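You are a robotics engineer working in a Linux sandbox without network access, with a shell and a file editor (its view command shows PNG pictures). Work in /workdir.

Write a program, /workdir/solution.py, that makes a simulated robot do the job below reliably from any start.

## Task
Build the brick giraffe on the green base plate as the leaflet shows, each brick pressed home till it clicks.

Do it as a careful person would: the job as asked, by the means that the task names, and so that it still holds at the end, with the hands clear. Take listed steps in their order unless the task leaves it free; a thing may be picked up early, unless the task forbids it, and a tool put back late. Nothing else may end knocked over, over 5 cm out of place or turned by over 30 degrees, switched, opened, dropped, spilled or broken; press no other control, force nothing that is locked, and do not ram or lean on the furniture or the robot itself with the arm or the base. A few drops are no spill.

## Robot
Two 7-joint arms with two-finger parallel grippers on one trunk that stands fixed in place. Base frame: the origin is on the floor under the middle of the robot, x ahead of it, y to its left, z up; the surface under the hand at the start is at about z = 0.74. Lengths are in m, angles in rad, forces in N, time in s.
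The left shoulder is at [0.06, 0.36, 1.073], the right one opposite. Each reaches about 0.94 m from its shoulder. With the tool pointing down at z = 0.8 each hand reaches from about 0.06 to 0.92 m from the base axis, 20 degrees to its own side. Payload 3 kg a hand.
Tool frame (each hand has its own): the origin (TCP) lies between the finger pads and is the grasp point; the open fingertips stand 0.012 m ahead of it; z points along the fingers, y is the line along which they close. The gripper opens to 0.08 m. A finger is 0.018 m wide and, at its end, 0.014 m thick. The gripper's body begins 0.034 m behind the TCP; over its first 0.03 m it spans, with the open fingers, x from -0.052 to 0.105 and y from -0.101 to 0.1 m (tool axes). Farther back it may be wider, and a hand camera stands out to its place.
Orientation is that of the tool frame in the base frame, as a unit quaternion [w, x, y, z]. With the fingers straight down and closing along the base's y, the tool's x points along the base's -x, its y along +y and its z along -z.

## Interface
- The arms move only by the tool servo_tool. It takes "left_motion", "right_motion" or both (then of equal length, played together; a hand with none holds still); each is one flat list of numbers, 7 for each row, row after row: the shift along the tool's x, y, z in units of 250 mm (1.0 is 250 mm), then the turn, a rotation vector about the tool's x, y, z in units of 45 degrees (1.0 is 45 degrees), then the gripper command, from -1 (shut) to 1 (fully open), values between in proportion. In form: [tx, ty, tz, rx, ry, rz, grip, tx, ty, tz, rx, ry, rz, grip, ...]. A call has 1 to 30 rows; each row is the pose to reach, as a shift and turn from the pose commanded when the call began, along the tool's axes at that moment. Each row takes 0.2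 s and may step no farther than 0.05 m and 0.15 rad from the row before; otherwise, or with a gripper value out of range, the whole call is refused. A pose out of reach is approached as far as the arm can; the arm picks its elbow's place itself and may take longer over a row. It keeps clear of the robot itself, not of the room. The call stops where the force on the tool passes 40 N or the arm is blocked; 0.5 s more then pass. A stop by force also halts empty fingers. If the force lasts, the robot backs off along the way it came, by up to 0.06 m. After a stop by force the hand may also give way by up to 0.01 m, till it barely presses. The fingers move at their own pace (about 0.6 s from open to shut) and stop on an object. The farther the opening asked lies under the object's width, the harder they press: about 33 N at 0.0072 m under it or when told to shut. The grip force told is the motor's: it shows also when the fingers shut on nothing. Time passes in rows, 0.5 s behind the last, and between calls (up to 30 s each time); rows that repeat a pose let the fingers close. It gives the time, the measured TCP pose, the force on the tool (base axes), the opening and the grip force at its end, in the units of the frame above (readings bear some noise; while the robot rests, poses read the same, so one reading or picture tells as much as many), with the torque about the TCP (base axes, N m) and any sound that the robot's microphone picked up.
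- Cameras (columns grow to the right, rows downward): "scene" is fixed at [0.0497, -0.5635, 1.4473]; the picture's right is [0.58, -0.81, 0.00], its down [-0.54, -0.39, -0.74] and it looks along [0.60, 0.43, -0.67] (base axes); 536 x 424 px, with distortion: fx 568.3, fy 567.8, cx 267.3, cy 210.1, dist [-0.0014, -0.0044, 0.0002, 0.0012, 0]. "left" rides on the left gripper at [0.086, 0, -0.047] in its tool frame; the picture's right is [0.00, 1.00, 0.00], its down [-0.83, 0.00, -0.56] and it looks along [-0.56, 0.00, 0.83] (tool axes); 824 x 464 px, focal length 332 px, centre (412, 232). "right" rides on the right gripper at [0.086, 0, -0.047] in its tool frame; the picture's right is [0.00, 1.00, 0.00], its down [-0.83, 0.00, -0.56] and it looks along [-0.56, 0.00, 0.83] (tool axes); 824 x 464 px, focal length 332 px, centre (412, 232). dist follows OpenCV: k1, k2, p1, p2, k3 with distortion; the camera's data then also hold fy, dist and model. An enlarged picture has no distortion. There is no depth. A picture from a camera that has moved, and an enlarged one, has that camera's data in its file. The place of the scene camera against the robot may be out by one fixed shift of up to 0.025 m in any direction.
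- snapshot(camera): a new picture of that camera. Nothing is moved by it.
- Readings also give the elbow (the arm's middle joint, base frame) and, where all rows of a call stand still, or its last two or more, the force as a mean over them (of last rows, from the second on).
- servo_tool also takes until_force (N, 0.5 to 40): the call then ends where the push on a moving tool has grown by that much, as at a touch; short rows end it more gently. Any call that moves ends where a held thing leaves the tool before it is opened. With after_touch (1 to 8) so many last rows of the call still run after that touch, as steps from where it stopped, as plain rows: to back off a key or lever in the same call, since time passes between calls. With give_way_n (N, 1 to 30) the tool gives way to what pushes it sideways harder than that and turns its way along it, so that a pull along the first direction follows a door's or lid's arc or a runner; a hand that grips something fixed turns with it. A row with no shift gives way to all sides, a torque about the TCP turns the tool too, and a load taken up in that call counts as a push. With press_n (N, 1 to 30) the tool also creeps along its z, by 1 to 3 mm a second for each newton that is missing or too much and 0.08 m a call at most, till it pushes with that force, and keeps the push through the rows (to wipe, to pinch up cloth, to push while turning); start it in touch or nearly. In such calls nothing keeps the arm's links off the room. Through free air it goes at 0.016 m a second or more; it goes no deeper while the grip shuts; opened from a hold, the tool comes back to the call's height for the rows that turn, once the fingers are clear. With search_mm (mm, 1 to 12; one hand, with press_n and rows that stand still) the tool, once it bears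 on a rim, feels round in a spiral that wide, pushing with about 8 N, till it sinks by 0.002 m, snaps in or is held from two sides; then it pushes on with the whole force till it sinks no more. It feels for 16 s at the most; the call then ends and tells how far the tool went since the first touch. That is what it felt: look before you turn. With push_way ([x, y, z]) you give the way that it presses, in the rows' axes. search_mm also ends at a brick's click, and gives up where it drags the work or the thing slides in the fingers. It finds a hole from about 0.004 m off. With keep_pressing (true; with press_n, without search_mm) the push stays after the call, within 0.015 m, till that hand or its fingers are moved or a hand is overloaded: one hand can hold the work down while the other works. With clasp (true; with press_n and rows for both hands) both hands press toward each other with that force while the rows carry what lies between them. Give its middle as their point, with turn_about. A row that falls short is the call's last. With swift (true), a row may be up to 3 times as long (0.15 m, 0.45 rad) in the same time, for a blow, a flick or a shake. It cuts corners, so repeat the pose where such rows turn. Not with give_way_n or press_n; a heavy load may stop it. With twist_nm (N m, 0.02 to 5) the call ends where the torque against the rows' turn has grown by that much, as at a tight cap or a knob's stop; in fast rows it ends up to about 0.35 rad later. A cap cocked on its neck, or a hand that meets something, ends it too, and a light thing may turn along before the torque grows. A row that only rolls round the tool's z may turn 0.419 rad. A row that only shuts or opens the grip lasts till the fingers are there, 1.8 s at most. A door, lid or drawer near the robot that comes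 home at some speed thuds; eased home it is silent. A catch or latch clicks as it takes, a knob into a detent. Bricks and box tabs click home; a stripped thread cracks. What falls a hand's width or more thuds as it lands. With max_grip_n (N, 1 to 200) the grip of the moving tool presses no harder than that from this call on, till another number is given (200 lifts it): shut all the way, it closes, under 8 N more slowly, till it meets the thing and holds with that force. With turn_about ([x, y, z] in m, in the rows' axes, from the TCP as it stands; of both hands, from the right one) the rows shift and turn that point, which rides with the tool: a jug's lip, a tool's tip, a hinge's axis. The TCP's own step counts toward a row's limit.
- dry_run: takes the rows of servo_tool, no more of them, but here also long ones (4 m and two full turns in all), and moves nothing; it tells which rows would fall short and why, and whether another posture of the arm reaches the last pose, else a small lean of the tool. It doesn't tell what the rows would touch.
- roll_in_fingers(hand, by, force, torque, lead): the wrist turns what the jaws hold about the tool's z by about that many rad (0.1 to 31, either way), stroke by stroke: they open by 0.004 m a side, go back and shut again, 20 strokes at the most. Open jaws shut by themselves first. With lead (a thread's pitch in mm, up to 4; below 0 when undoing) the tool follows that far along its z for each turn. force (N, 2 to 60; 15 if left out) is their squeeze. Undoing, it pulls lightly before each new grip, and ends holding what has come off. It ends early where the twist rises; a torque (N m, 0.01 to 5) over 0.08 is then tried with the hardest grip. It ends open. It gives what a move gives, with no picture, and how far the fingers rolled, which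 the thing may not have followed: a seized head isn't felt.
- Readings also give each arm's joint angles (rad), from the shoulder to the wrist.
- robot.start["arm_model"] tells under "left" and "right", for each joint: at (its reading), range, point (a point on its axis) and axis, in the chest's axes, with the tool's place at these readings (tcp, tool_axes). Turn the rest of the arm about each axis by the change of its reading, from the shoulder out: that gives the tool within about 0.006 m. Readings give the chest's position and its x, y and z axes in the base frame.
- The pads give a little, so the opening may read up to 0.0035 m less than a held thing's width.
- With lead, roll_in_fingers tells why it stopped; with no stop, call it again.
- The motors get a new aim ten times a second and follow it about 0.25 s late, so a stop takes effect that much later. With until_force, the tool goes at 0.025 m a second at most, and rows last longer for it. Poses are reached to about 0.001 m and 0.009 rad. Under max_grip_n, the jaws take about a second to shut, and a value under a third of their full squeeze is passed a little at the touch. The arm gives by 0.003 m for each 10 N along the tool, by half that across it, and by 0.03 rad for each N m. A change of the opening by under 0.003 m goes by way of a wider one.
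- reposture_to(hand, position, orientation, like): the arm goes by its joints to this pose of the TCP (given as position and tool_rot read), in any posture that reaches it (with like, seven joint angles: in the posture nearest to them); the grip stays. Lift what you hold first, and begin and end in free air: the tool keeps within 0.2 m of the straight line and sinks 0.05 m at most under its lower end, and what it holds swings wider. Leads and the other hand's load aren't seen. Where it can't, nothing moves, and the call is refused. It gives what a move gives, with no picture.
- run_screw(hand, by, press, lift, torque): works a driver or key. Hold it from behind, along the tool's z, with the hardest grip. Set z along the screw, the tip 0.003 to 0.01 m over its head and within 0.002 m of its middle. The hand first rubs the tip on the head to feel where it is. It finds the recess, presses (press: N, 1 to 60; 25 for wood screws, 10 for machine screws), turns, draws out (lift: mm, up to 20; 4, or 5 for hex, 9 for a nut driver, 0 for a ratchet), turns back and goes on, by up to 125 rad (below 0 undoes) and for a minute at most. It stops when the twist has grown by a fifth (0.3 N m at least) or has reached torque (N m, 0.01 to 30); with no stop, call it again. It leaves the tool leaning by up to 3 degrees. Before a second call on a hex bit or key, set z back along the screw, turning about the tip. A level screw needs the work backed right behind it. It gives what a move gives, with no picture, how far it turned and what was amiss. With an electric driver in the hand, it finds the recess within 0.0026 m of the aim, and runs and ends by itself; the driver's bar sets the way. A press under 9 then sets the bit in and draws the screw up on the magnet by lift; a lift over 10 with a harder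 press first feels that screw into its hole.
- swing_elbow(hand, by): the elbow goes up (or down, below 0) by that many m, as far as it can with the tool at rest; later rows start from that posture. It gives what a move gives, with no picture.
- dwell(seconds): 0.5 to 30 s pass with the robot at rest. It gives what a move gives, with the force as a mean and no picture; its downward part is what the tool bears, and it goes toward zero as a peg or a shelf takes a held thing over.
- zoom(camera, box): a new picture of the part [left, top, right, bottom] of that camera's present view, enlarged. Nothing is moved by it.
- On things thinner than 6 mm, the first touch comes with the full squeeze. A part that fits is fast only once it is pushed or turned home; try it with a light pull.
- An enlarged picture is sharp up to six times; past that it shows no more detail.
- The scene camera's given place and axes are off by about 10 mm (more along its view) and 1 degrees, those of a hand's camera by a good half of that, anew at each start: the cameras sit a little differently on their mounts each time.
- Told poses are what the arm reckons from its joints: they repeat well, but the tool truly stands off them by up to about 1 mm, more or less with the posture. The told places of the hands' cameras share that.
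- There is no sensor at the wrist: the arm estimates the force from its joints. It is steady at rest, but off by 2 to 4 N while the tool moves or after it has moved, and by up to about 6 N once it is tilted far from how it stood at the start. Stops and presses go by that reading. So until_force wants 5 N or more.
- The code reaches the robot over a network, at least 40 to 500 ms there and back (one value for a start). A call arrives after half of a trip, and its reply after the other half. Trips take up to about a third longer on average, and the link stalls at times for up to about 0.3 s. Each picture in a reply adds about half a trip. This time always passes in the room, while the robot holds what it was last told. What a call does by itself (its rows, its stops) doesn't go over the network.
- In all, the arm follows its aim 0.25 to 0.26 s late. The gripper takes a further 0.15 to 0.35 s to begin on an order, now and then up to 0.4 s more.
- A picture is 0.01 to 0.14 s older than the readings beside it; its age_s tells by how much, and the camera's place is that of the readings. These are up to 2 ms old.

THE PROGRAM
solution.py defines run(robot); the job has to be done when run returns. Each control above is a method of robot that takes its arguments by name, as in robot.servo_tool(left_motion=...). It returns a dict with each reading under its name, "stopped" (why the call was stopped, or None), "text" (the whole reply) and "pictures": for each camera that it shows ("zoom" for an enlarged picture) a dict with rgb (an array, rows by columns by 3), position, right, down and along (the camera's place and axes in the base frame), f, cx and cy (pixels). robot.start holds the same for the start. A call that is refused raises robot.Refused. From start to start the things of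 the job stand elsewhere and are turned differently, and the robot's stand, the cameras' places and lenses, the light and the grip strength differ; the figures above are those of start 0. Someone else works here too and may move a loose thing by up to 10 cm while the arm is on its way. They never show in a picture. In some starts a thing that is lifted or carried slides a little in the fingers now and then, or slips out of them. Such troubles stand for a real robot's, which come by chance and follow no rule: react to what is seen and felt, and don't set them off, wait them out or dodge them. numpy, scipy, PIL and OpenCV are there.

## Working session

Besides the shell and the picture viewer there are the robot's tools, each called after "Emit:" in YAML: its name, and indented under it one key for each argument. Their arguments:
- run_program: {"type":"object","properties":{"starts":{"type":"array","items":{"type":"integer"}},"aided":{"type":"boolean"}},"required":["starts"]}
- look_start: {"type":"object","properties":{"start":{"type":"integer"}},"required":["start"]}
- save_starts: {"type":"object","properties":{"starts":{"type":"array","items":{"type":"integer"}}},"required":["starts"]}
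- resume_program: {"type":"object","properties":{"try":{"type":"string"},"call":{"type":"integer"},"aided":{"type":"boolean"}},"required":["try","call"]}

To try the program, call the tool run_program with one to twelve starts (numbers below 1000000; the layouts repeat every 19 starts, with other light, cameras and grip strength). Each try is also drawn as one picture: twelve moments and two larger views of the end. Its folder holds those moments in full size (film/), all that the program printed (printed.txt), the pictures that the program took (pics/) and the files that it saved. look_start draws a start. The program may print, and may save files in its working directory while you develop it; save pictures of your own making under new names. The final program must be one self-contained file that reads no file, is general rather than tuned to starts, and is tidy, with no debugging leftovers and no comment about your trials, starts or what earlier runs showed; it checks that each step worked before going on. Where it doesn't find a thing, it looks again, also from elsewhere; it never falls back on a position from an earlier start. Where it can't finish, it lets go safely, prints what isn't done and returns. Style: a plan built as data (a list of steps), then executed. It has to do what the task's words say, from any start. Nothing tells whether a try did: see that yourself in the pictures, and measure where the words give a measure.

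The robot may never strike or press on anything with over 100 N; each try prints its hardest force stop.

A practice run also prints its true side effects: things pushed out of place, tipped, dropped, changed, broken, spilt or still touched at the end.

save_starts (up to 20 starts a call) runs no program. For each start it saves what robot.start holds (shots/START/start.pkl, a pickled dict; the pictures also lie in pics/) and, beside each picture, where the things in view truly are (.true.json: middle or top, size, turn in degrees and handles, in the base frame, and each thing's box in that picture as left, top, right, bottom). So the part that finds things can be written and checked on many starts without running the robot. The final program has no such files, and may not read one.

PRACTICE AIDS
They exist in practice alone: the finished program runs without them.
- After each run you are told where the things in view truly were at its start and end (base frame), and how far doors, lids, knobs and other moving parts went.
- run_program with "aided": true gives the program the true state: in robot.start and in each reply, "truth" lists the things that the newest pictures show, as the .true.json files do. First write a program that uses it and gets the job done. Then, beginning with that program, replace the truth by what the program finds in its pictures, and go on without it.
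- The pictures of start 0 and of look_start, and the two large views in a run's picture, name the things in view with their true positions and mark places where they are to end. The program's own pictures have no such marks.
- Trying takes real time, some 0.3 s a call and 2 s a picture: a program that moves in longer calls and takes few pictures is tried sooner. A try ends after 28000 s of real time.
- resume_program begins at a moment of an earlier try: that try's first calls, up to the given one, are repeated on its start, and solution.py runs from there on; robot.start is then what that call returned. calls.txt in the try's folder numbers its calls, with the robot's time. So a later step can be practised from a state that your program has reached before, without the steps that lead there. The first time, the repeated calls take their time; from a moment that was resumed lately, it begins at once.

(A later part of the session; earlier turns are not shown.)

```bash
cd /workdir; cat dev/src/g_builder.py
```

```text
# ------------------------------------------------------------------------------- doing the job

OVERVIEWS = [(0.48, 0.2), (0.58, 0.17), (0.4, 0.25)]
CALIBRATION_VIEWS = np.radians([(-70, -10), (0, 25), (80, 20), (160, 0)])
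# Where, in the plate's x and y, a brick that did not go on is aimed at the following tries.
NUDGES = 0.0005 * np.array([(0, 0)] * 4 + [(1, 0), (-1, 0), (0, 1), (0, -1), (1, 1), (-1, -1), (1, -1), (-1, 1)])
# Heights over its seat: a brick that is on its studs lies lower, and one that rests on them no higher.
SUNK, RESTING = 0.003, 0.006
TRIES = 8


def pressing_forces(step):
    """The forces, in rising order, with which a step's brick is pressed."""
    return {"horn": (10, 16), "2x6": (30,), "2x3 slope": (30,)}.get(step.kind, (20, 30))


class Load:
    """A brick in a hand, with its pose in the tool's frame."""

    def __init__(self, grasp):
        self.hand, self.brick, self.grip = grasp.hand, grasp.brick, grasp.grip
        self.hold = inverse(self.hand.tool) @ self.brick.pose @ grasp.spin
        self.shape = shape_of(self.brick.kind)

    @property
    def pose(self):
        return self.hand.tool @ self.hold

    @property
    def gripped(self):
        return self.hand.opening > 0.008

    @property
    def blockers(self):
        return [placed(self.shape, self.pose).solids]

    def tool_for(self, pose):
        return pose @ inverse(self.hold)

    def measure(self, picture):
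        """Finds how the brick sits in the fingers, in which it may have slid or swung."""
        fit = locate(picture, self.shape, [self.pose], 0.004, ANYHOW)
        if fit.support < CONVINCING:
            slid = [picture.tool @ shift(z=z) @ turn(y=pitch) @ self.hold
                    for z in (-0.003, 0, 0.003, 0.006, 0.009) for pitch in np.arange(-0.4, 0.45, 0.1)]
            fit = max(fit, locate(picture, self.shape, slid, 0.008, ANYHOW, tries=4), key=lambda f: f.support)
        if fit.support < 0.45 or not self.gripped:
            raise Trouble("the brick in the hand is not to be made out")
        self.hold = inverse(picture.tool) @ fit.pose


class Builder:
    def __init__(self, robot):
        self.readings = dict(robot.start, clicks=0)
        self.hands = [Hand(robot, side, self.readings) for side in ("left", "right")]
        self.scene = None
        self.load = None
        self.given_up = 0

    # Moving

    def travel(self, hand, goal):
        """Moves the hand to the goal by a free way, with the other arm out of it."""
        for other in self.hands:
            if other is not hand:
                self.park(other)
        self.follow_route(hand, goal)

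    def park(self, hand):
        if gap(hand.tool, self.scene.parking(hand)) > 0.03 or hand.tool[2, 3] < 1.05:
            self.follow_route(hand, self.scene.parking(hand))

    def follow_route(self, hand, goal):
        loaded = self.load and self.load.hand is hand
        corners = apply(self.load.hold, self.load.shape.corners) if loaded else None
        hand.raise_elbow()
        reply = hand.move(*self.scene.route(hand, goal, corners))
        if loaded and not self.load.gripped:
            raise Trouble("the brick slipped out of the fingers")
        if reply["stopped"] or np.linalg.norm(hand.tool[:3, 3] - goal[:3, 3]) > 0.015:
            raise Trouble(f"the {hand.side} hand did not get where it was sent")

    def view_from(self, hand, pose):
        """A picture from the pose, or from as near it as there is room and reach."""
        hand.asked_opening = WIDE_OPEN
        self.travel(hand, self.scene.with_room(hand, pose))
        return hand.look()

    def view_of(self, point, tilt, distance, yaw=0.0):
        """A picture of the point by the nearer hand, and its colour masks."""
        hand = self.nearer_hand(point)
        picture = self.view_from(hand, hand.viewpoint(point, yaw, tilt, distance))
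        return picture, colour_masks(picture, hand.tint)

    def nearer_hand(self, point):
        return min(self.hands, key=lambda hand: np.linalg.norm(point - hand.shoulder))

    # Looking

    def prepare(self):
        self.take_bearings()
        for hand in sorted(self.hands, key=lambda hand: -gap(self.scene.plate, shift(*hand.shoulder))):
            self.calibrate(hand)
        self.survey()

    def take_bearings(self):
        """Finds the plate, the tray and the leaflet from high above."""
        pictures, masks, floor = [], [], TABLE + TRAY_THICKNESS
        for x, y in OVERVIEWS:
            for hand in sorted(self.hands, key=lambda hand: hand.sign * hand.tool[1, 3]):
                hand.raise_elbow()
                hand.move(shift(z=max(1.1 - hand.tool[2, 3], 0)) @ hand.tool,
                          upright(x, y * hand.sign, 1.1, 0) @ turn(y=0.26) @ DOWN)
            fits = []
            for hand in self.hands:
                pictures.append(hand.look())
                hand.tint = grey_of(pictures[-1])
                masks.append(colour_masks(pictures[-1], hand.tint))
                fits.append(find_plate(pictures[-1], masks[-1], floor, model_after(0)))
            if any(fits):
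                plate = max(filter(None, fits), key=merit_of).pose
                scene = Scene(upright(*plate[:2, 3], floor, heading(plate)))
                if scene.note_furniture(pictures, masks):
                    self.scene = scene
                    return
        raise Trouble("the base plate on its tray is not to be seen")

    def calibrate(self, hand):
        """Finds how the camera sits on the hand from four views of the plate; each view is fitted
        once more where all of them together put the plate."""
        scene, model, views = self.scene, model_after(0), []
        guesses = [shift(z=z) @ T for z in (-0.009, -0.003, 0.003, 0.009) for T in turned(scene.plate, (-0.015, 0.015))]
        for angle, tilt in CALIBRATION_VIEWS:
            yaw = hand.bearing(scene.plate) - hand.sign * angle
            picture = self.view_from(hand, hand.viewpoint(scene.plate[:3, 3], yaw, tilt, 0.19))
            fit = on_right_studs(picture, model, locate(picture, model, guesses, 0.016, ANYHOW, tries=3), ANYHOW)
            views.append((picture, fit))
        for _ in range(2):
            sightings = [(picture.tool, inverse(picture.camera) @ fit.pose) for picture, fit in views if fit.support > 0.5]
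            if len(sightings) < 3:
                raise Trouble("the base plate is not where it was seen")
            mount, plate, misfit = solve_mount(hand.mount, sightings, TABLE + TRAY_THICKNESS)
            views = [(picture, refine(picture, model, picture.camera @ inverse(picture.tool @ mount) @ plate, ANYHOW))
                     for picture, _ in views]
        if misfit > 2:
            raise Trouble("the views of the base plate disagree")
        hand.mount, scene.plate, scene.floor = mount, plate, plate[2, 3]

    def survey(self):
        """Finds everything anew; while bricks are missing it looks more closely, round the model
        and from farther on."""
        scene = self.scene
        lanes = np.linspace(-0.28, 0.44, 4)
        if gap(self.hands[0].tool, scene.parking(self.hands[0])) > 0.03:
            lanes = lanes[::-1]
        views = [self.view_of(apply(scene.tray, (-0.04, y, 0)), 0.26, 0.35) for y in lanes]
        scene.note_plate(views)
        scene.note_furniture(*zip(*views))
        scene.bricks = []
        for view in views:
            scene.note_bricks(*view)
        self.clear_up_doubts()
        plate, hand = scene.plate[:3, 3], self.nearer_hand(scene.plate[:3, 3])
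        further = [(plate, 0.15, 0.28, hand.bearing(scene.plate) - hand.sign * angle) for angle in (-1.2, 0.9, 3.0)]
        further += [(apply(scene.tray, (x, y, 0)), 0.4, 0.33) for x in (0.12, -0.2) for y in lanes[::-1]]
        for view in further:
            if -scene.stock():
                scene.note_bricks(*self.view_of(*view))
                self.clear_up_doubts()

    def clear_up_doubts(self):
        for _ in range(6):
            for brick in self.scene.doubtful()[:1]:
                self.inspect(brick)

    def inspect(self, brick):
        """Looks closely at what lies where a brick was seen, from a side that the model leaves free."""
        scene, centre = self.scene, brick.centre
        hand, around = self.nearer_hand(centre), centre + box_corners((-0.02, 0.02), (-0.02, 0.02), (0.01,))

        def drawback(pose):
            distance = np.linalg.norm((pose @ hand.mount)[:3, 3] - centre)
            return distance - 0.3 * scene.in_view(hand, pose, around) + 0.02 * abs(heading(pose))

        yaws = hand.bearing(brick.pose) - hand.sign * (WRIST_MIDDLE + np.linspace(-2.1, 2.1, 5))
        picture = self.view_from(hand, min((scene.with_room(hand, hand.viewpoint(centre, yaw, 0.3, 0.19)) for yaw in yaws),
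                                           key=drawback))
        scene.bricks.remove(brick)
        scene.note_bricks(picture, colour_masks(picture, hand.tint), centre)
        for found in scene.bricks:
            found.checked |= np.linalg.norm(found.centre - centre) < 0.035

    def pinpoint(self, hand, brick):
        """Measures a loose brick from just above it; tells whether it is and lies as was thought."""
        scene, kind, before = self.scene, brick.kind, brick.pose
        reach, blockers = np.linalg.norm(half_size(kind)) + 0.015, [shape.solids[:1] for shape in scene.model()]
        picture = hand.look(brick.centre + box_corners((-reach, reach), (-reach, reach), (-0.012, 0.012)))
        fit = locate(picture, shape_of(kind), turned(before, (0, -0.06, 0.06)), 0.012, STANDING, blockers)
        fit = with_lean(picture, kind, fit, blockers)
        for other, pose in look_alikes(kind, fit.pose):
            rival = locate(picture, shape_of(other), [pose], 0.006, STANDING, blockers)
            if rival.support > CONVINCING and merit_of(rival) > 1.05 * merit_of(fit):
                brick.kind, fit = other, rival
        if fit.support < (0.5 if brick.checked else 0.6):
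            if not brick.checked:
                self.inspect(brick)
            if brick.checked or -scene.stock():
                raise Trouble("the brick is not where it was seen")
            return False
        brick.pose = scene.grounded(picture, brick.kind, fit.pose)
        return brick.kind == kind and gap(brick.pose, before) < 0.004 and np.linalg.norm(rotvec(inverse(before) @ brick.pose)) < 0.12

    def look_at_seat(self, step):
        load = self.load
        round_seat = apply(self.scene.plate @ seat(step), box_corners((-0.035, 0.035), (-0.03, 0.03), (-LAYER, 0)))
        return load.hand.look(np.vstack([round_seat, apply(load.pose, load.shape.corners)]) if step.layer else None)

    def sight(self, step):
        """Measures, in one picture, the brick in the hand and the model under it. As the studs of a plate
        that has been moved may fit as well, the bricks on it must also fit, and no fit a stud aside do better."""
        scene, load, picture = self.scene, self.load, self.look_at_seat(step)
        load.measure(picture)
        point = seat(step)[:3, 3]
        model = part_near(model_after(scene.built), point, 0.07 if step.layer else 0.2)
        fit = locate(picture, model, [scene.plate], 0.006, STANDING, load.blockers)
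        bricks = part_near(bricks_after(scene.built), point, 0.07) if step.layer else model
        if (min(fit.support, picture.support(picture.outline(bricks, fit.pose, load.blockers))) < 0.42
                or gap(on_right_studs(picture, model, fit, STANDING, load.blockers).pose, fit.pose) > PITCH / 2):
            raise Trouble("the model is not where it was")
        scene.plate = fit.pose

    def stayed_or_lifted(self, lift):
        """How well the model is seen to stand where it stood, and how well to have come along with the hand's lift."""
        plate, model, picture = self.scene.plate, model_after(self.scene.built), self.load.hand.look()
        stayed = locate(picture, model, [plate], 0.004, STANDING, self.load.blockers)
        lifted = locate(picture, model, [lift @ plate], 0.004, ANYHOW, self.load.blockers)
        return stayed.support * (np.linalg.norm((stayed.pose - plate)[:3, 3]) < 0.005), lifted.support

    # Handling

    def pick(self, grasp):
        """Takes the brick; gives False where a near look calls for another grasp."""
        hand, brick = grasp.hand, grasp.brick
        hand.asked_opening = grasp.opening
        self.travel(hand, shift(z=0.03) @ brick.pose @ grasp.spin @ grasp.grip.pose)
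        if not self.pinpoint(hand, brick):
            return False
        goal = brick.pose @ grasp.spin @ grasp.grip.pose
        with self.scene.noting_mishap(goal):
            hand.move(shift(z=0.021) @ goal, goal, pace=0.011, until_force=9)
            if hand.tool[2, 3] > goal[2, 3] + 0.0025:
                raise Trouble("the fingers met something on the way down")
            hand.set_fingers(0)
            self.load = Load(grasp)
            self.scene.bricks.remove(brick)
            if not self.load.gripped or hand.opening > grasp.grip.width + 0.004:
                raise Trouble("the fingers did not get hold of the brick")
        return True

    def lay_down(self, pose):
        """Sets the brick down in the pose, and looks how it lies if it was to topple from there."""
        load, brick, level = self.load, self.load.brick, pose[2, 2] > 0.995
        goal = load.tool_for(pose)
        with self.scene.noting_mishap(goal):
            self.travel(load.hand, shift(z=0.02) @ goal)
            load.hand.move(shift(z=-0.003 * level) @ goal, pace=0.003, until_force=6)
            if load.hand.tool[2, 3] > goal[2, 3] + 0.014:
                raise Trouble("something is in the way where the brick was to be laid")
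        brick.pose = shift(*apply(load.pose, centre_of(brick.kind))[:2], self.scene.tray[2, 3]) @ resting(brick.kind, frame(pose[:3, :3]))
        brick.merit, brick.checked, brick.laid_at = 0.0, False, self.scene.built
        self.scene.bricks.append(brick)
        self.release()
        if not level:
            self.inspect(brick)

    def release(self):
        load, self.load = self.load, None
        load.hand.let_go(max(load.grip.width, load.hand.opening) + 0.012)

    def lower(self, step, nudge):
        """Sets the brick on its studs, coming down a little aside of any neighbour."""
        scene, load = self.scene, self.load
        goal = load.tool_for(scene.plate @ shift(*nudge) @ seat(step))
        if load.hand.out_of_reach(goal) or goal[2, 2] > -np.cos(0.3):
            raise Trouble("the brick sits too badly in the fingers")
        aside = np.zeros(3)
        for other in PLAN[:scene.built]:
            way = scene.plate[:3, :3] @ (seat(step) - seat(other))[:3, 3]
            if other.layer == step.layer and np.linalg.norm(way) < 2.5 * PITCH:
                aside += 0.002 * way / np.linalg.norm(way)
        beside = [shift(*aside) @ shift(z=z) @ goal for z in (0.028, 0.011)] if aside.any() else []
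        load.hand.descend(beside, goal)
        if not load.gripped:
            raise Trouble("the brick slipped out of the fingers")

    def height_over(self, step, anew=False):
        """How high the brick in the hand is over its seat; anew, after a look at how it sits in the fingers."""
        if anew:
            with contextlib.suppress(Trouble):
                self.load.measure(self.look_at_seat(step))
        return (inverse(self.scene.plate @ seat(step)) @ self.load.pose)[2, 3]

    def loose_joints(self):
        """How many of the bricks that are built in have not been heard to click and stay."""
        return self.scene.built - self.readings["clicks"]

    def set_on(self, step, nudge):
        """Lowers the brick and presses it; tells whether it has gone onto its studs. A horn is not
        pressed while it rests on its stud, as that would shove the giraffe's head aside."""
        hand, clicks = self.load.hand, self.readings["clicks"]
        self.lower(step, nudge)
        highest = SUNK if step.kind == "horn" else RESTING
        if self.height_over(step, anew=self.height_over(step) > RESTING - 0.001) < highest:
            for force in pressing_forces(step):
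                hand.press(force, travel=np.clip(self.height_over(step), 0, SUNK))
                if self.readings["clicks"] > clicks or self.height_over(step) > SUNK:
                    break
        signs_disagree = (self.readings["clicks"] > clicks) != (self.height_over(step) < SUNK)
        return self.height_over(step, anew=signs_disagree) < SUNK

    def caught(self, step):
        """Lifts a little a brick that seems to have missed its studs. If the model comes along, the
        brick is on them after all: both are set back, and it is pressed in."""
        hand, low = self.load.hand, self.load.hand.tool
        for _ in range(3):
            if hand.tool[2, 3] < low[2, 3] + 0.011:
                hand.move(shift(z=0.013) @ low, pace=0.004)
        stayed, lifted = self.stayed_or_lifted(hand.tool @ inverse(low))
        if stayed > max(0.42, lifted - 0.06):
            return False
        hand.move(shift(z=-0.002) @ low, pace=0.002, until_force=6)
        hand.press(pressing_forces(step)[-1], travel=SUNK)
        return self.height_over(step, anew=True) < SUNK or lifted > 0.5

    def press_home(self, step):
        """Lets the brick go; while a joint is loose, it is gripped and pressed again, amid and toward its ends."""
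        load, hand = self.load, self.load.hand
        self.load, opening = None, load.grip.width + 0.012
        length = np.clip(half_size(step.kind)[0] - 0.016, 0, 0.032)
        hand.let_go(opening)
        for x in (0, length, -length):
            if self.loose_joints() <= self.given_up:
                break
            goal = self.scene.plate @ seat(step) @ shift(x) @ load.grip.pose
            if not hand.move(shift(z=0.02) @ goal, goal, pace=0.011, until_force=9)["stopped"]:
                hand.set_fingers(0)
                hand.press(pressing_forces(step)[-1])
            hand.let_go(opening)
        self.given_up = self.loose_joints()

    def build_in(self, step):
        scene, load = self.scene, self.load
        for nudge in NUDGES:
            self.travel(load.hand, shift(z=HOVER) @ load.tool_for(scene.plate @ seat(step)))
            self.sight(step)
            self.given_up = min(self.given_up, self.loose_joints())
            if self.set_on(step, nudge) or self.caught(step):
                scene.built += 1
                self.press_home(step)
                return
            load.hand.move(shift(z=0.025) @ load.hand.tool, pace=0.01)
        raise Trouble("the brick does not go onto its studs")

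    def carry_out(self, index):
        """Does one step of the plan, first righting or laying aside any brick that calls for it."""
        for _ in range(14):
            if self.scene.built > index:
                return
            grasp, spot = next_action(self.scene, self.hands)
            if self.pick(grasp):
                self.build_in(PLAN[index]) if spot is None else self.lay_down(spot)
        raise Trouble("no brick comes to hand")

    def free_hands(self):
        """Lays down what a hand still holds; after two vain tries, it is let go where it is."""
        for _ in range(2):
            if (load := self.load) and load.gripped:
                grip = load.grip._replace(pose=inverse(load.hold))
                for spot in islice(free_spots(self.scene, load.hand, load.brick, grip, True), 1):
                    with contextlib.suppress(Trouble):
                        self.lay_down(spot)
        if self.load:
            self.release()

    def recover(self):
        self.free_hands()
        self.survey()

    def withdraw(self):
        if self.scene:
            self.free_hands()
            for hand in self.hands:
                self.park(hand)


def persist(action, recovery=None):
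    """Tries the action till it works, with the recovery between tries; tells whether it did."""
    for attempt in range(TRIES):
        try:
            if attempt and recovery:
                recovery()
            action()
            return True
        except Trouble as trouble:
            print(f"  trouble: {trouble}")
    return False


def run(robot):
    builder = Builder(robot)
    if persist(builder.prepare):
        for index in range(len(PLAN)):
            if not persist(functools.partial(builder.carry_out, index), builder.recover):
                break
    persist(builder.withdraw)
    done = builder.scene.built if builder.scene else 0
    if done and builder.loose_joints() > 0:
        print(f"perhaps not done: {builder.loose_joints()} of the joints were not heard to click home")
    for step in PLAN[done:]:
        print(f"not done: leaflet step {step.number}, {step.colour} {step.kind}")
    print(f"{done} of {len(PLAN)} bricks are built in")
```

```bash
cd /workdir; cat dev/src/a_shapes.py dev/src/b_vision.py
```

```text
"""Builds the leaflet's brick giraffe on the green base plate.

The hand cameras are calibrated on the plate's studs, every brick is found by fitting its edges to
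the pictures, and the plan (a list of steps) is carried out brick by brick: look, grip, measure the
brick in the hand against the model built so far, press it home, and check that it sits.
"""
import contextlib
import copy
import functools
from collections import Counter, namedtuple
from itertools import islice, product

import cv2
import numpy as np
from scipy.optimize import least_squares
from scipy.spatial import ConvexHull, cKDTree
from scipy.spatial.transform import Rotation

# ---------------------------------------------------------------------------------- the bricks

PITCH = 0.016
LAYER = 0.0192
PLATE_THICKNESS = 0.0066
PLAY = 0.00025
STUD_HEIGHT = 0.0042
STUD_RADIUS = 0.00463
BORE_RADIUS = 0.00286
SLOPE_LIP = 0.0067
HORN_RADIUS, HORN_CHAMFER = 0.0079, 0.0004
WALL = 0.003
TUBE_RADII = (0.0046, 0.0062)

# Studs along x, studs along y, and the form. A slope has its studs at -x and falls toward +x.
KINDS = {
    "2x2": (2, 2, "block"),
    "2x3": (3, 2, "block"),
    "2x6": (6, 2, "block"),
    "2x2 slope": (2, 2, "slope"),
    "2x3 slope": (3, 2, "slope"),
    "horn": (1, 1, "round"),
    "plate": (10, 6, "block"),
}

# ------------------------------------------------------------------------------------ the plan

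# The leaflet's step, the brick, and its middle in the columns, rows and layers of the view from
# above (column 0 at the tail, row 0 at the bottom), with its turn in degrees and the place along
# its length where the fingers take it so as to press amid the studs that it covers.
Step = namedtuple("Step", "number colour kind column row layer turn grip", defaults=(0, 0.0))
PLAN = [
    Step(2, "black", "2x2", 1.5, 2.5, 0),
    Step(2, "black", "2x2", 5.5, 2.5, 0),
    Step(2, "light green", "2x2", 8.5, 0.5, 0),
    Step(3, "yellow", "2x2", 1.5, 2.5, 1),
    Step(3, "yellow", "2x2", 5.5, 2.5, 1),
    Step(4, "yellow", "2x2", 1.5, 2.5, 2),
    Step(4, "yellow", "2x2", 5.5, 2.5, 2),
    Step(5, "yellow", "2x6", 3.5, 2.5, 3),
    Step(6, "yellow", "2x2", 5.5, 2.5, 4),
    Step(6, "brown", "2x2", 3.5, 2.5, 4),
    Step(6, "yellow", "2x2 slope", 1.5, 2.5, 4, 180),
    Step(7, "brown", "2x2", 5.5, 2.5, 5),
    Step(7, "yellow", "2x2 slope", 3.5, 2.5, 5, 180),
    Step(8, "yellow", "2x2", 5.5, 2.5, 6),
    Step(8, "brown", "2x2", 5.5, 2.5, 7),
    Step(9, "yellow", "2x2", 5.5, 2.5, 8),
    Step(9, "yellow", "2x3", 6, 2.5, 9, 0, -0.008),
    Step(10, "yellow", "2x3 slope", 6, 2.5, 10),
    Step(11, "black", "horn", 5, 2, 11),
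    Step(11, "black", "horn", 5, 3, 11),
]

# --------------------------------------------------------------------- poses (4 x 4 matrices)


def frame(rotation=None, position=(0, 0, 0)):
    T = np.eye(4)
    if rotation is not None:
        T[:3, :3] = rotation
    T[:3, 3] = position
    return T


def shift(x=0.0, y=0.0, z=0.0):
    return frame(None, (x, y, z))


def turn(x=0.0, y=0.0, z=0.0):
    return frame(Rotation.from_rotvec((x, y, z)).as_matrix())


def upright(x, y, z, yaw):
    return shift(x, y, z) @ turn(z=yaw)


def inverse(T):
    return frame(T[:3, :3].T, -T[:3, :3].T @ T[:3, 3])


def apply(T, points):
    return np.asarray(points) @ T[:3, :3].T + T[:3, 3]


def rotvec(T):
    return Rotation.from_matrix(T[:3, :3]).as_rotvec()


def heading(T):
    """The turn about the vertical, read from the y axis so that a pitch does not matter."""
    return np.arctan2(-T[0, 1], T[1, 1])


def wrap(angle):
    return (angle + np.pi) % (2 * np.pi) - np.pi


def gap(A, B):
    """The level distance between two poses."""
    return np.linalg.norm(A[:2, 3] - B[:2, 3])


def seat(step):
    """The pose of a step's brick (the middle of its foot) in the plate's frame."""
    return upright((step.column - 4.5) * PITCH, (step.row - 2.5) * PITCH,
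                   PLATE_THICKNESS + step.layer * LAYER, np.radians(step.turn))


# -------------------------------------------------------------------------------------- shapes

# Edge samples (points, tangents, the length each stands for), convex solids as sets of planes,
# samples along the axes of round parts (point, radius, length), and the corners of the hull.
Shape = namedtuple("Shape", "points tangents lengths solids rounds corners")


def solid(corners):
    planes = np.unique(np.round(ConvexHull(corners).equations, 6), axis=0)
    return np.resize(planes, (14, 4))


def box_corners(xs, ys, zs):
    return np.array([(x, y, z) for x in xs for y in ys for z in zs], float)


def circle(x, y, z, radius, count, share=1):
    angles = np.arange(count) * 2 * np.pi / count
    out = np.column_stack([np.cos(angles), np.sin(angles), np.zeros(count)])
    return (np.array([x, y, z]) + radius * out, np.cross([0, 0, 1], out),
            np.full(count, share * 2 * np.pi * radius / count))


def segment(a, b):
    a, b = np.array(a, float), np.array(b, float)
    length = np.linalg.norm(b - a)
    count = max(2, round(length / 0.0025))
    along = (np.arange(count)[:, None] + 0.5) / count
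    return a + along * (b - a), np.tile((b - a) / length, (count, 1)), np.full(count, length / count)


def post(x, y, radius, low, high):
    return np.vstack([circle(x, y, z, radius, 12)[0] for z in (low, high)])


def axis_of(x, y, radius, low, high):
    points, _, lengths = segment((x, y, low), (x, y, high))
    return np.column_stack([points, np.full(len(points), radius), lengths])


def half_size(kind):
    columns, rows, form = KINDS[kind]
    if form == "round":
        return np.array([HORN_RADIUS, HORN_RADIUS])
    return np.array([columns, rows]) * PITCH / 2 - PLAY


def underside(kind):
    """The edges of a brick's hollow."""
    columns, _, form = KINDS[kind]
    if form == "round":
        return [circle(0, 0, 0, STUD_RADIUS, 12)]
    mouth = np.array([(-1, -1, 0), (1, -1, 0), (1, 1, 0), (-1, 1, 0)]) * np.r_[half_size(kind) - WALL, 0]
    return ([segment(p, q) for p, q in zip(mouth, np.roll(mouth, 1, 0))]
            + [circle((k - columns / 2) * PITCH, 0, 0, radius, 14) for k in range(1, columns) for radius in TUBE_RADII])


@functools.cache
def shape_of(kind):
    columns, rows, form = KINDS[kind]
    a, b = half_size(kind)
    top, edges = (PLATE_THICKNESS, []) if kind == "plate" else (LAYER, underside(kind))
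    chamfer, rounds = HORN_CHAMFER if form == "round" else 0, [np.zeros((0, 5))]
    if form == "round":
        edges += [circle(0, 0, z, r, 36, share) for z, r, share in
                  ((chamfer, a, 1), (top - chamfer, a, 0.5), (top, a - chamfer, 0.5))]
        bodies = [post(0, 0, a, 0, top - chamfer)]
        rounds.append(axis_of(0, 0, a, 0, top))
    else:
        side = [(-a, 0), (a, 0), (a, top), (-a, top)]
        if form == "slope":
            side[2:3] = [(a, SLOPE_LIP), (PITCH - a, top)]
        edges += [segment((x, -b, z), (x, b, z)) for x, z in side]
        edges += [segment((p[0], y, p[1]), (q[0], y, q[1]))
                  for p, q in zip(side, side[1:] + side[:1]) for y in (-b, b)]
        bodies = [np.array([(x, y, z) for x, z in side for y in (-b, b)])]
    for column in range(1 if form == "slope" else columns):
        for row in range(rows):
            x, y = (column - (columns - 1) / 2) * PITCH, (row - (rows - 1) / 2) * PITCH
            edges += [circle(x, y, top, STUD_RADIUS, 12), circle(x, y, top + STUD_HEIGHT - chamfer, STUD_RADIUS, 12),
                      circle(x, y, top + STUD_HEIGHT, BORE_RADIUS, 10)]
            bodies.append(post(x, y, STUD_RADIUS, top, top + STUD_HEIGHT - chamfer))
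            rounds += [axis_of(x, y, STUD_RADIUS, top, top + STUD_HEIGHT)] * (kind != "plate")
    corners = np.vstack(bodies)
    return Shape(*(np.concatenate(part) for part in zip(*edges)), np.array([solid(c) for c in bodies]),
                 np.vstack(rounds), corners[ConvexHull(corners).vertices])


def centre_of(kind):
    """About where a brick's weight lies."""
    if KINDS[kind][2] == "slope":
        return np.array([-0.15 * half_size(kind)[0], 0, 0.48 * LAYER])
    return np.array([0, 0, 0.57 * LAYER])


def resting(kind, attitude):
    """The pose of a brick so turned that has its centre over the origin and touches the level 0."""
    x, y, _ = apply(attitude, centre_of(kind))
    return shift(-x, -y, -apply(attitude, shape_of(kind).corners)[:, 2].min()) @ attitude


@functools.cache
def fallen_poses(kind):
    """The ways in which a brick can lie other than upright."""
    columns, rows, form = KINDS[kind]
    if form == "slope":
        run = 2 * half_size(kind)[0] - PITCH / 2 - STUD_RADIUS
        incline = np.arctan2(LAYER + STUD_HEIGHT - SLOPE_LIP, run)
        turns = [turn(x=np.pi / 2), turn(x=-np.pi / 2), turn(y=-np.pi / 2), turn(y=np.pi - incline)]
    else:
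        turns = [turn(x=np.pi / 2), turn(y=np.pi)] + (columns != rows) * [turn(y=np.pi / 2)]
    return [resting(kind, attitude) for attitude in turns]


def placed(shape, T):
    return Shape(apply(T, shape.points), shape.tangents @ T[:3, :3].T, shape.lengths, shape.solids @ inverse(T),
                 np.hstack([apply(T, shape.rounds[:, :3]), shape.rounds[:, 3:]]), apply(T, shape.corners))


def joined(shapes):
    return Shape(*(np.concatenate(part) for part in zip(*shapes)))


@functools.cache
def bricks_after(count):
    """The first count bricks of the plan, each on its seat."""
    return joined([placed(shape_of(s.kind), seat(s)) for s in PLAN[:count]])


@functools.cache
def model_after(count):
    """The plate with the first count bricks of the plan on it."""
    return joined([shape_of("plate"), bricks_after(count)]) if count else shape_of("plate")


def part_near(shape, point, radius):
    """The shape with only those of its edges that lie near the point."""
    near = np.linalg.norm(shape.points - point, axis=1) < radius
    return shape._replace(points=shape.points[near], tangents=shape.tangents[near], lengths=shape.lengths[near],
                          rounds=shape.rounds[np.linalg.norm(shape.rounds[:, :3] - point, axis=1) < radius])


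def finger_corners(opening):
    """The tip and the shank of both fingers, in the tool's frame."""
    inner, parts = opening / 2, []
    for side in (-1, 1):
        parts.append(box_corners((-0.0098, 0.0098), side * (inner + np.array([0, 0.0148])), (-0.008, 0.0125)))
        parts.append(np.vstack([
            box_corners((-0.0105, 0.0105), side * (inner + np.array([0, 0.018])), (-0.006,)),
            box_corners((-0.012, 0.012), side * (inner + np.array([0, 0.036])), (-0.04,))]))
    return parts


def unblocked(points, eye, solids):
    """Which of the points no solid hides from the eye; a line of sight that grazes a face counts as hidden."""
    points = points + 0.003 * (eye - points) / np.linalg.norm(eye - points, axis=1, keepdims=True)
    planes = solids.reshape(-1, 4).astype(np.float32)
    height = points.astype(np.float32) @ planes[:, :3].T + (planes[:, 3] - np.float32(3e-4))
    rate = (eye - points).astype(np.float32) @ planes[:, :3].T
    rate[rate == 0] = 1e-9
    crossing = (-height / rate).reshape(len(points), *solids.shape[:2])
    entering = rate.reshape(crossing.shape) < 0
    return ~(np.where(entering, crossing, 0).max(2) < np.where(entering, 1, crossing).min(2)).any(1)


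# ------------------------------------------------------------------------------------ pictures

Outline = namedtuple("Outline", "points pixels normals lengths")
Fit = namedtuple("Fit", "pose support seen")


class Picture:
    """A hand camera's picture with the camera's pose and what of the hand stands in its way."""

    def __init__(self, data, tool, mount, opening):
        self.rgb = np.asarray(data["rgb"], np.float32)
        self.focal, self.centre = data["f"], np.array([data["cx"], data["cy"]])
        self.size = np.array(self.rgb.shape[1::-1])
        self.tool, self.camera = tool, tool @ mount
        self.fingers = [apply(tool, c) for c in finger_corners(opening)]
        self.blockers = np.array([solid(c) for c in self.fingers])
        self.smooth = cv2.GaussianBlur(self.rgb, (0, 0), 0.7)
        self.directions, self.heeded = {}, np.ones(self.rgb.shape[:2], np.float32)

    @property
    def eye(self):
        return self.camera[:3, 3]

    def project(self, points):
        local = apply(inverse(self.camera), points)
        return local[..., :2] / np.maximum(local[..., 2:], 0.005) * self.focal + self.centre

    def on_level(self, pixels, z):
        """Where the pixels' rays meet the level z."""
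        flat = (np.asarray(pixels, float) - self.centre) / self.focal
        rays = np.concatenate([flat, np.ones_like(flat[..., :1])], -1) @ self.camera[:3, :3].T
        return self.eye + rays * (z - self.eye[2]) / np.minimum(rays[..., 2:], -0.05)

    def scale(self, point):
        """Pixels to the metre at the point."""
        return self.focal / max((point - self.eye) @ self.camera[:3, 2], 0.02)

    def holds(self, pixels, margin=3):
        return ((pixels >= margin) & (pixels < self.size - margin)).all(-1)

    def silhouette(self, corners):
        mask = np.zeros(self.size[::-1], np.uint8)
        hull = cv2.convexHull(np.round(self.project(corners) * 8).astype(np.int32))
        return cv2.fillConvexPoly(mask, hull, 1, shift=3) > 0

    def free(self):
        """The pixels that the fingers leave free."""
        return ~grown(np.any([self.silhouette(c) for c in self.fingers], 0), round(self.focal / 40))

    def agreement(self, mask, shape, T):
        """How well the shape at pose T and the mask cover each other, in and just round the shape."""
        around = grown(self.silhouette(apply(T, shape.corners)), round(0.005 * self.scale(T[:3, 3]))) & self.free
        v, u = 2 * np.array(np.nonzero(around[::2, ::2]))
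        beyond = self.on_level(np.column_stack([u, v]), T[2, 3] - 0.1)
        covered = ~unblocked(apply(inverse(T), beyond), apply(inverse(T), self.eye), shape.solids)
        return (covered & mask[v, u]).sum() / max((covered | mask[v, u]).sum(), 1)

    def only(self, mask):
        """The picture as if it showed no edges outside the mask."""
        other = copy.copy(self)
        other.directions, other.heeded = {}, mask.astype(np.float32)
        return other

    def edge_directions(self, shrink):
        """For each pixel the doubled angle of its edge, as a vector no longer than 1."""
        if shrink not in self.directions:
            image = cv2.resize(self.smooth, None, fx=1 / shrink, fy=1 / shrink, interpolation=cv2.INTER_AREA)
            gx, gy = (cv2.Sobel(image, -1, dx, 1 - dx) / 8 for dx in (1, 0))
            xx, yy, xy = (gx * gx).sum(2), (gy * gy).sum(2), (gx * gy).sum(2)
            floor = 4 * np.percentile(xx + yy, 40) + 4
            heeded = cv2.resize(self.heeded, xx.shape[::-1], interpolation=cv2.INTER_AREA)
            self.directions[shrink] = np.dstack([xx - yy, 2 * xy]) * (heeded / (xx + yy + floor))[..., None]
        return self.directions[shrink]

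    def outline(self, shape, T, blockers=()):
        """The edges of the shape at pose T that this picture should show."""
        eye = apply(inverse(T), self.eye)
        axes, radii, spans = shape.rounds[:, :3], shape.rounds[:, 3:4], shape.rounds[:, 4]
        across = np.cross(eye - axes, [0, 0, 1])
        across *= radii / (np.linalg.norm(across, axis=1, keepdims=True) + 1e-9)
        flanks = [(axes + side * across, np.tile([0, 0, 1], (len(axes), 1)), spans) for side in (-1, 1)]
        points, tangents, lengths = (np.concatenate(part) for part in zip(shape[:3], *flanks))
        keep = self.holds(self.project(apply(T, points)))
        solids = np.concatenate([shape.solids] + [b @ T for b in (self.blockers, *blockers)])
        keep[keep] = unblocked(points[keep], eye, solids)
        world = apply(T, points[keep])
        pixels = self.project(world)
        along = self.project(world + 1e-4 * tangents[keep] @ T[:3, :3].T) - pixels
        span = np.linalg.norm(along, axis=1) + 1e-9
        seen = lengths[keep] * np.minimum(span / 1e-4 / self.scale(T[:3, 3] + shape.points.mean(0) @ T[:3, :3].T), 1)
        return Outline(world, pixels, along[:, ::-1] * [1, -1] / span[:, None], seen)

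    def nearest_edges(self, outline, reach):
        """How far along its normal each sample finds an edge, in pixels, and that edge's contrast."""
        steps = np.arange(-np.ceil(reach) - 1, np.ceil(reach) + 1.25, 0.5)
        profile = 0
        for aside in (-1.2, 0, 1.2):
            start = outline.pixels + aside * outline.normals[:, ::-1] * [1, -1]
            grid = (start[:, None] + steps[:, None] * outline.normals[:, None]).astype(np.float32)
            profile = profile + cv2.remap(self.smooth, grid, None, cv2.INTER_CUBIC, None, cv2.BORDER_REPLICATE) / 3
        slope, steps = np.linalg.norm(profile[:, 2:] - profile[:, :-2], axis=2), steps[2:-2]
        before, here, after = slope[:, :-2], slope[:, 1:-1], slope[:, 2:]
        merit = np.where((here > before) & (here >= after), here * np.exp(-1.4 * (steps / reach) ** 2), 0)
        best = np.arange(len(merit)), merit.argmax(1)
        bend = np.minimum(before[best] - 2 * here[best] + after[best], -1e-6)
        offset = steps[best[1]] + np.clip(0.25 * (before[best] - after[best]) / bend, -0.25, 0.25)
        return offset, np.where(merit[best] > 0, here[best], 0)

    def support(self, outline):
        """How well the picture bears the outline out: about 0 by chance, toward 1 at best."""
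        if len(outline.pixels) < 10:
            return 0.0
        shrink = self.shrink_for(outline.points.mean(0), 4000)
        grid = ((outline.pixels[:, None] + 0.5) / shrink - 0.5).astype(np.float32)
        found = cv2.remap(self.edge_directions(shrink), grid, None, cv2.INTER_LINEAR)[:, 0]
        return float(np.average((found * doubled(outline.normals)).sum(1), weights=outline.lengths + 1e-9))

    def shrink_for(self, point, scale):
        return max(1, round(self.scale(point) / scale))


def grown(mask, radius):
    disc = cv2.getStructuringElement(cv2.MORPH_ELLIPSE, (2 * radius + 1, 2 * radius + 1))
    return cv2.dilate(mask.astype(np.uint8), disc) > 0


def doubled(normals):
    return np.column_stack([normals[:, 0] ** 2 - normals[:, 1] ** 2, 2 * normals[:, 0] * normals[:, 1]])


# ---------------------------------------------------------------- fitting shapes to pictures

# How far a fit may plausibly stray from its first guess: turns about x, y, z, shifts along them.
STANDING = np.array([1e-5, 1e-5, 0.2, 0.02, 0.02, 0.003])
LYING = np.array([0.005, 0.005, 0.2, 0.02, 0.02, 0.01])
ANYHOW = np.array([0.1, 0.1, 0.1, 0.01, 0.01, 0.01])
CONVINCING = 0.7


def match(picture, shape, T, radius, blockers=()):
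    """Slides the outline over the picture; gives its best merit and the level shift that it takes."""
    outline = picture.outline(shape, T, blockers)
    if len(outline.pixels) < 10:
        return -np.inf, T
    middle = outline.points.mean(0)
    shrink = picture.shrink_for(middle, 1500)
    reach = int(np.ceil(radius * picture.scale(middle) / shrink))
    key = shrink, reach
    if key not in picture.directions:
        soft = cv2.GaussianBlur(picture.edge_directions(shrink), (0, 0), 0.6)
        picture.directions[key] = np.pad(soft, ((reach, reach + 2), (reach, reach + 2), (0, 0)))
    side = 2 * reach + 1
    windows = np.lib.stride_tricks.sliding_window_view(picture.directions[key], (side, side), (0, 1))
    u, v = np.round((outline.pixels + 0.5) / shrink - 0.5).astype(int).T
    weights = (doubled(outline.normals) * outline.lengths[:, None]).astype(np.float32)
    merit = sum(np.tensordot(weights[k:k + 200], windows[v[k:k + 200], u[k:k + 200]], 2)
                for k in range(0, len(u), 200))
    row, column = np.unravel_index(merit.argmax(), merit.shape)
    pixel = picture.project(middle) + shrink * (np.array([column, row]) - reach)
    return merit.max() - 0.2 * outline.lengths.sum(), shift(*picture.on_level(pixel, middle[2]) - middle) @ T


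def refine(picture, shape, start, freedom, blockers=(), reaches=(1.5, 1.2, 0.8, 0.5, 0.4, 0.4)):
    """Moves the shape till its edges lie on the picture's; reaches are in mm."""
    T, stiffness = start, np.diag(freedom ** -2.0)
    if shape is shape_of("horn"):
        stiffness[:3, :3] += 1e8 * np.outer(T[:3, 2], T[:3, 2])
    for reach in reaches:
        outline = picture.outline(shape, T, blockers)
        if len(outline.pixels) < 10:
            return Fit(T, 0.0, 0.0)
        pixels = max(reach * 1e-3 * picture.scale(outline.points.mean(0)), 1.3)
        offset, contrast = picture.nearest_edges(outline, pixels)
        local = apply(inverse(picture.camera), outline.points)
        pull = np.column_stack([outline.normals, -(outline.normals * local[:, :2]).sum(1) / local[:, 2]])
        pull = pull * picture.focal / local[:, 2:] @ picture.camera[:3, :3].T
        jacobian = np.hstack([np.cross(outline.points - T[:3, 3], pull), pull])
        trust = contrast ** 2 / (contrast ** 2 + 8.0 ** 2) * np.minimum(outline.lengths / 0.0015, 1)
        strayed = np.concatenate([rotvec(T @ inverse(start)), T[:3, 3] - start[:3, 3]])
        change, spread = np.zeros(6), max(0.3 * pixels, 0.35)
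        for _ in range(5):
            weights = trust / (spread ** 2 + (offset - jacobian @ change) ** 2)
            change = np.linalg.solve(jacobian.T * weights @ jacobian + stiffness,
                                     jacobian.T * weights @ offset - stiffness @ strayed)
        T = frame((turn(*change[:3]) @ T)[:3, :3], T[:3, 3] + change[3:])
    outline = picture.outline(shape, T, blockers)
    return Fit(T, picture.support(outline), outline.lengths.sum())


def merit_of(fit):
    return (fit.support - 0.3) * fit.seen


def locate(picture, shape, guesses, radius, freedom=STANDING, blockers=(), tries=2):
    """The best fit of the shape within the radius round any of the guessed poses."""
    matches = sorted((match(picture, shape, T, radius, blockers) for T in guesses), key=lambda m: -m[0])
    fits = [refine(picture, shape, match(picture, shape, T, 0.003, blockers)[1], freedom, blockers)
            for _, T in matches[:tries]]
    return max(fits, key=merit_of)


def on_right_studs(picture, model, fit, freedom, blockers=()):
    """The fit, or one some studs aside if that does better: rows of studs all look alike."""
    for _ in range(8):
        poses = [fit.pose @ shift(x * PITCH, y * PITCH) for x, y in ((1, 0), (-1, 0), (0, 1), (0, -1))]
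        pose = max(poses, key=lambda T: picture.support(picture.outline(model, T, blockers)))
        other = refine(picture, model, pose, freedom, blockers)
        if other.support <= fit.support:
            break
        fit = other
    return fit


def with_lean(picture, kind, fit, blockers=()):
    """The fit of a brick, or a clearly better one in which it leans, as on an edge."""
    if fit.support > CONVINCING:
        return fit
    centre = shift(*apply(fit.pose, centre_of(kind)))
    guesses = [centre @ turn(lean * np.cos(a), lean * np.sin(a)) @ inverse(centre) @ fit.pose
               for lean, count in ((0, 1), (0.17, 6), (0.35, 12)) for a in np.arange(count) * 2 * np.pi / count]
    leaning = locate(picture, shape_of(kind), guesses, 0.008, ANYHOW, blockers, tries=4)
    return leaning if leaning.support > fit.support + 0.08 else fit


def turned(T, angles):
    return [frame((turn(z=a) @ T)[:3, :3], T[:3, 3]) for a in angles]


# ------------------------------------------------------------------------------------- colours

# The range of hue (degrees), saturation and brightness, with the tray's grey taken as white.
COLOURS = {
    "yellow": ((28, 52), (0.64, 1), (0.25, 9)),
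    "light green": ((62, 100), (0.42, 1), (0.2, 9)),
    "green": ((115, 160), (0.3, 1), (0.08, 9)),
    "brown": ((5, 29), (0.26, 0.75), (0.08, 0.6)),
    "black": ((0, 360), (0, 0.25), (0, 0.34)),
    "grey": ((0, 360), (0, 0.14), (0.45, 9)),
    "wood": ((25, 55), (0.2, 0.6), (0.35, 9)),
}


def grey_of(picture):
    """The colour of the bright, least coloured part of the picture."""
    pixels = picture.smooth[picture.free][::7]
    pixels = pixels[pixels.max(1) > np.median(pixels.max(1))]
    saturation = 1 - pixels.min(1) / pixels.max(1)
    return np.median(pixels[saturation <= np.percentile(saturation, 20)], 0)


def colour_masks(picture, tint):
    balanced = picture.smooth / np.float32(tint)
    hsv = cv2.cvtColor(balanced / np.percentile(balanced[picture.free][::7].max(1), 70), cv2.COLOR_RGB2HSV)
    return {name: (cv2.inRange(hsv, *np.transpose(np.float32(ranges))) > 0) & picture.free
            for name, ranges in COLOURS.items()}


def blobs(mask):
    """The pixels of each patch of the mask, largest first."""
    count, labels, stats, _ = cv2.connectedComponentsWithStats(mask.astype(np.uint8))
    return [np.argwhere(labels == k)[:, ::-1] for k in 1 + np.argsort(-stats[1:, 4]) if stats[k, 4] > 30]


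def tidy(mask):
    mask = cv2.morphologyEx(mask.astype(np.uint8), cv2.MORPH_OPEN, np.ones((3, 3)))
    return cv2.morphologyEx(mask, cv2.MORPH_CLOSE, np.ones((5, 5))) > 0
```

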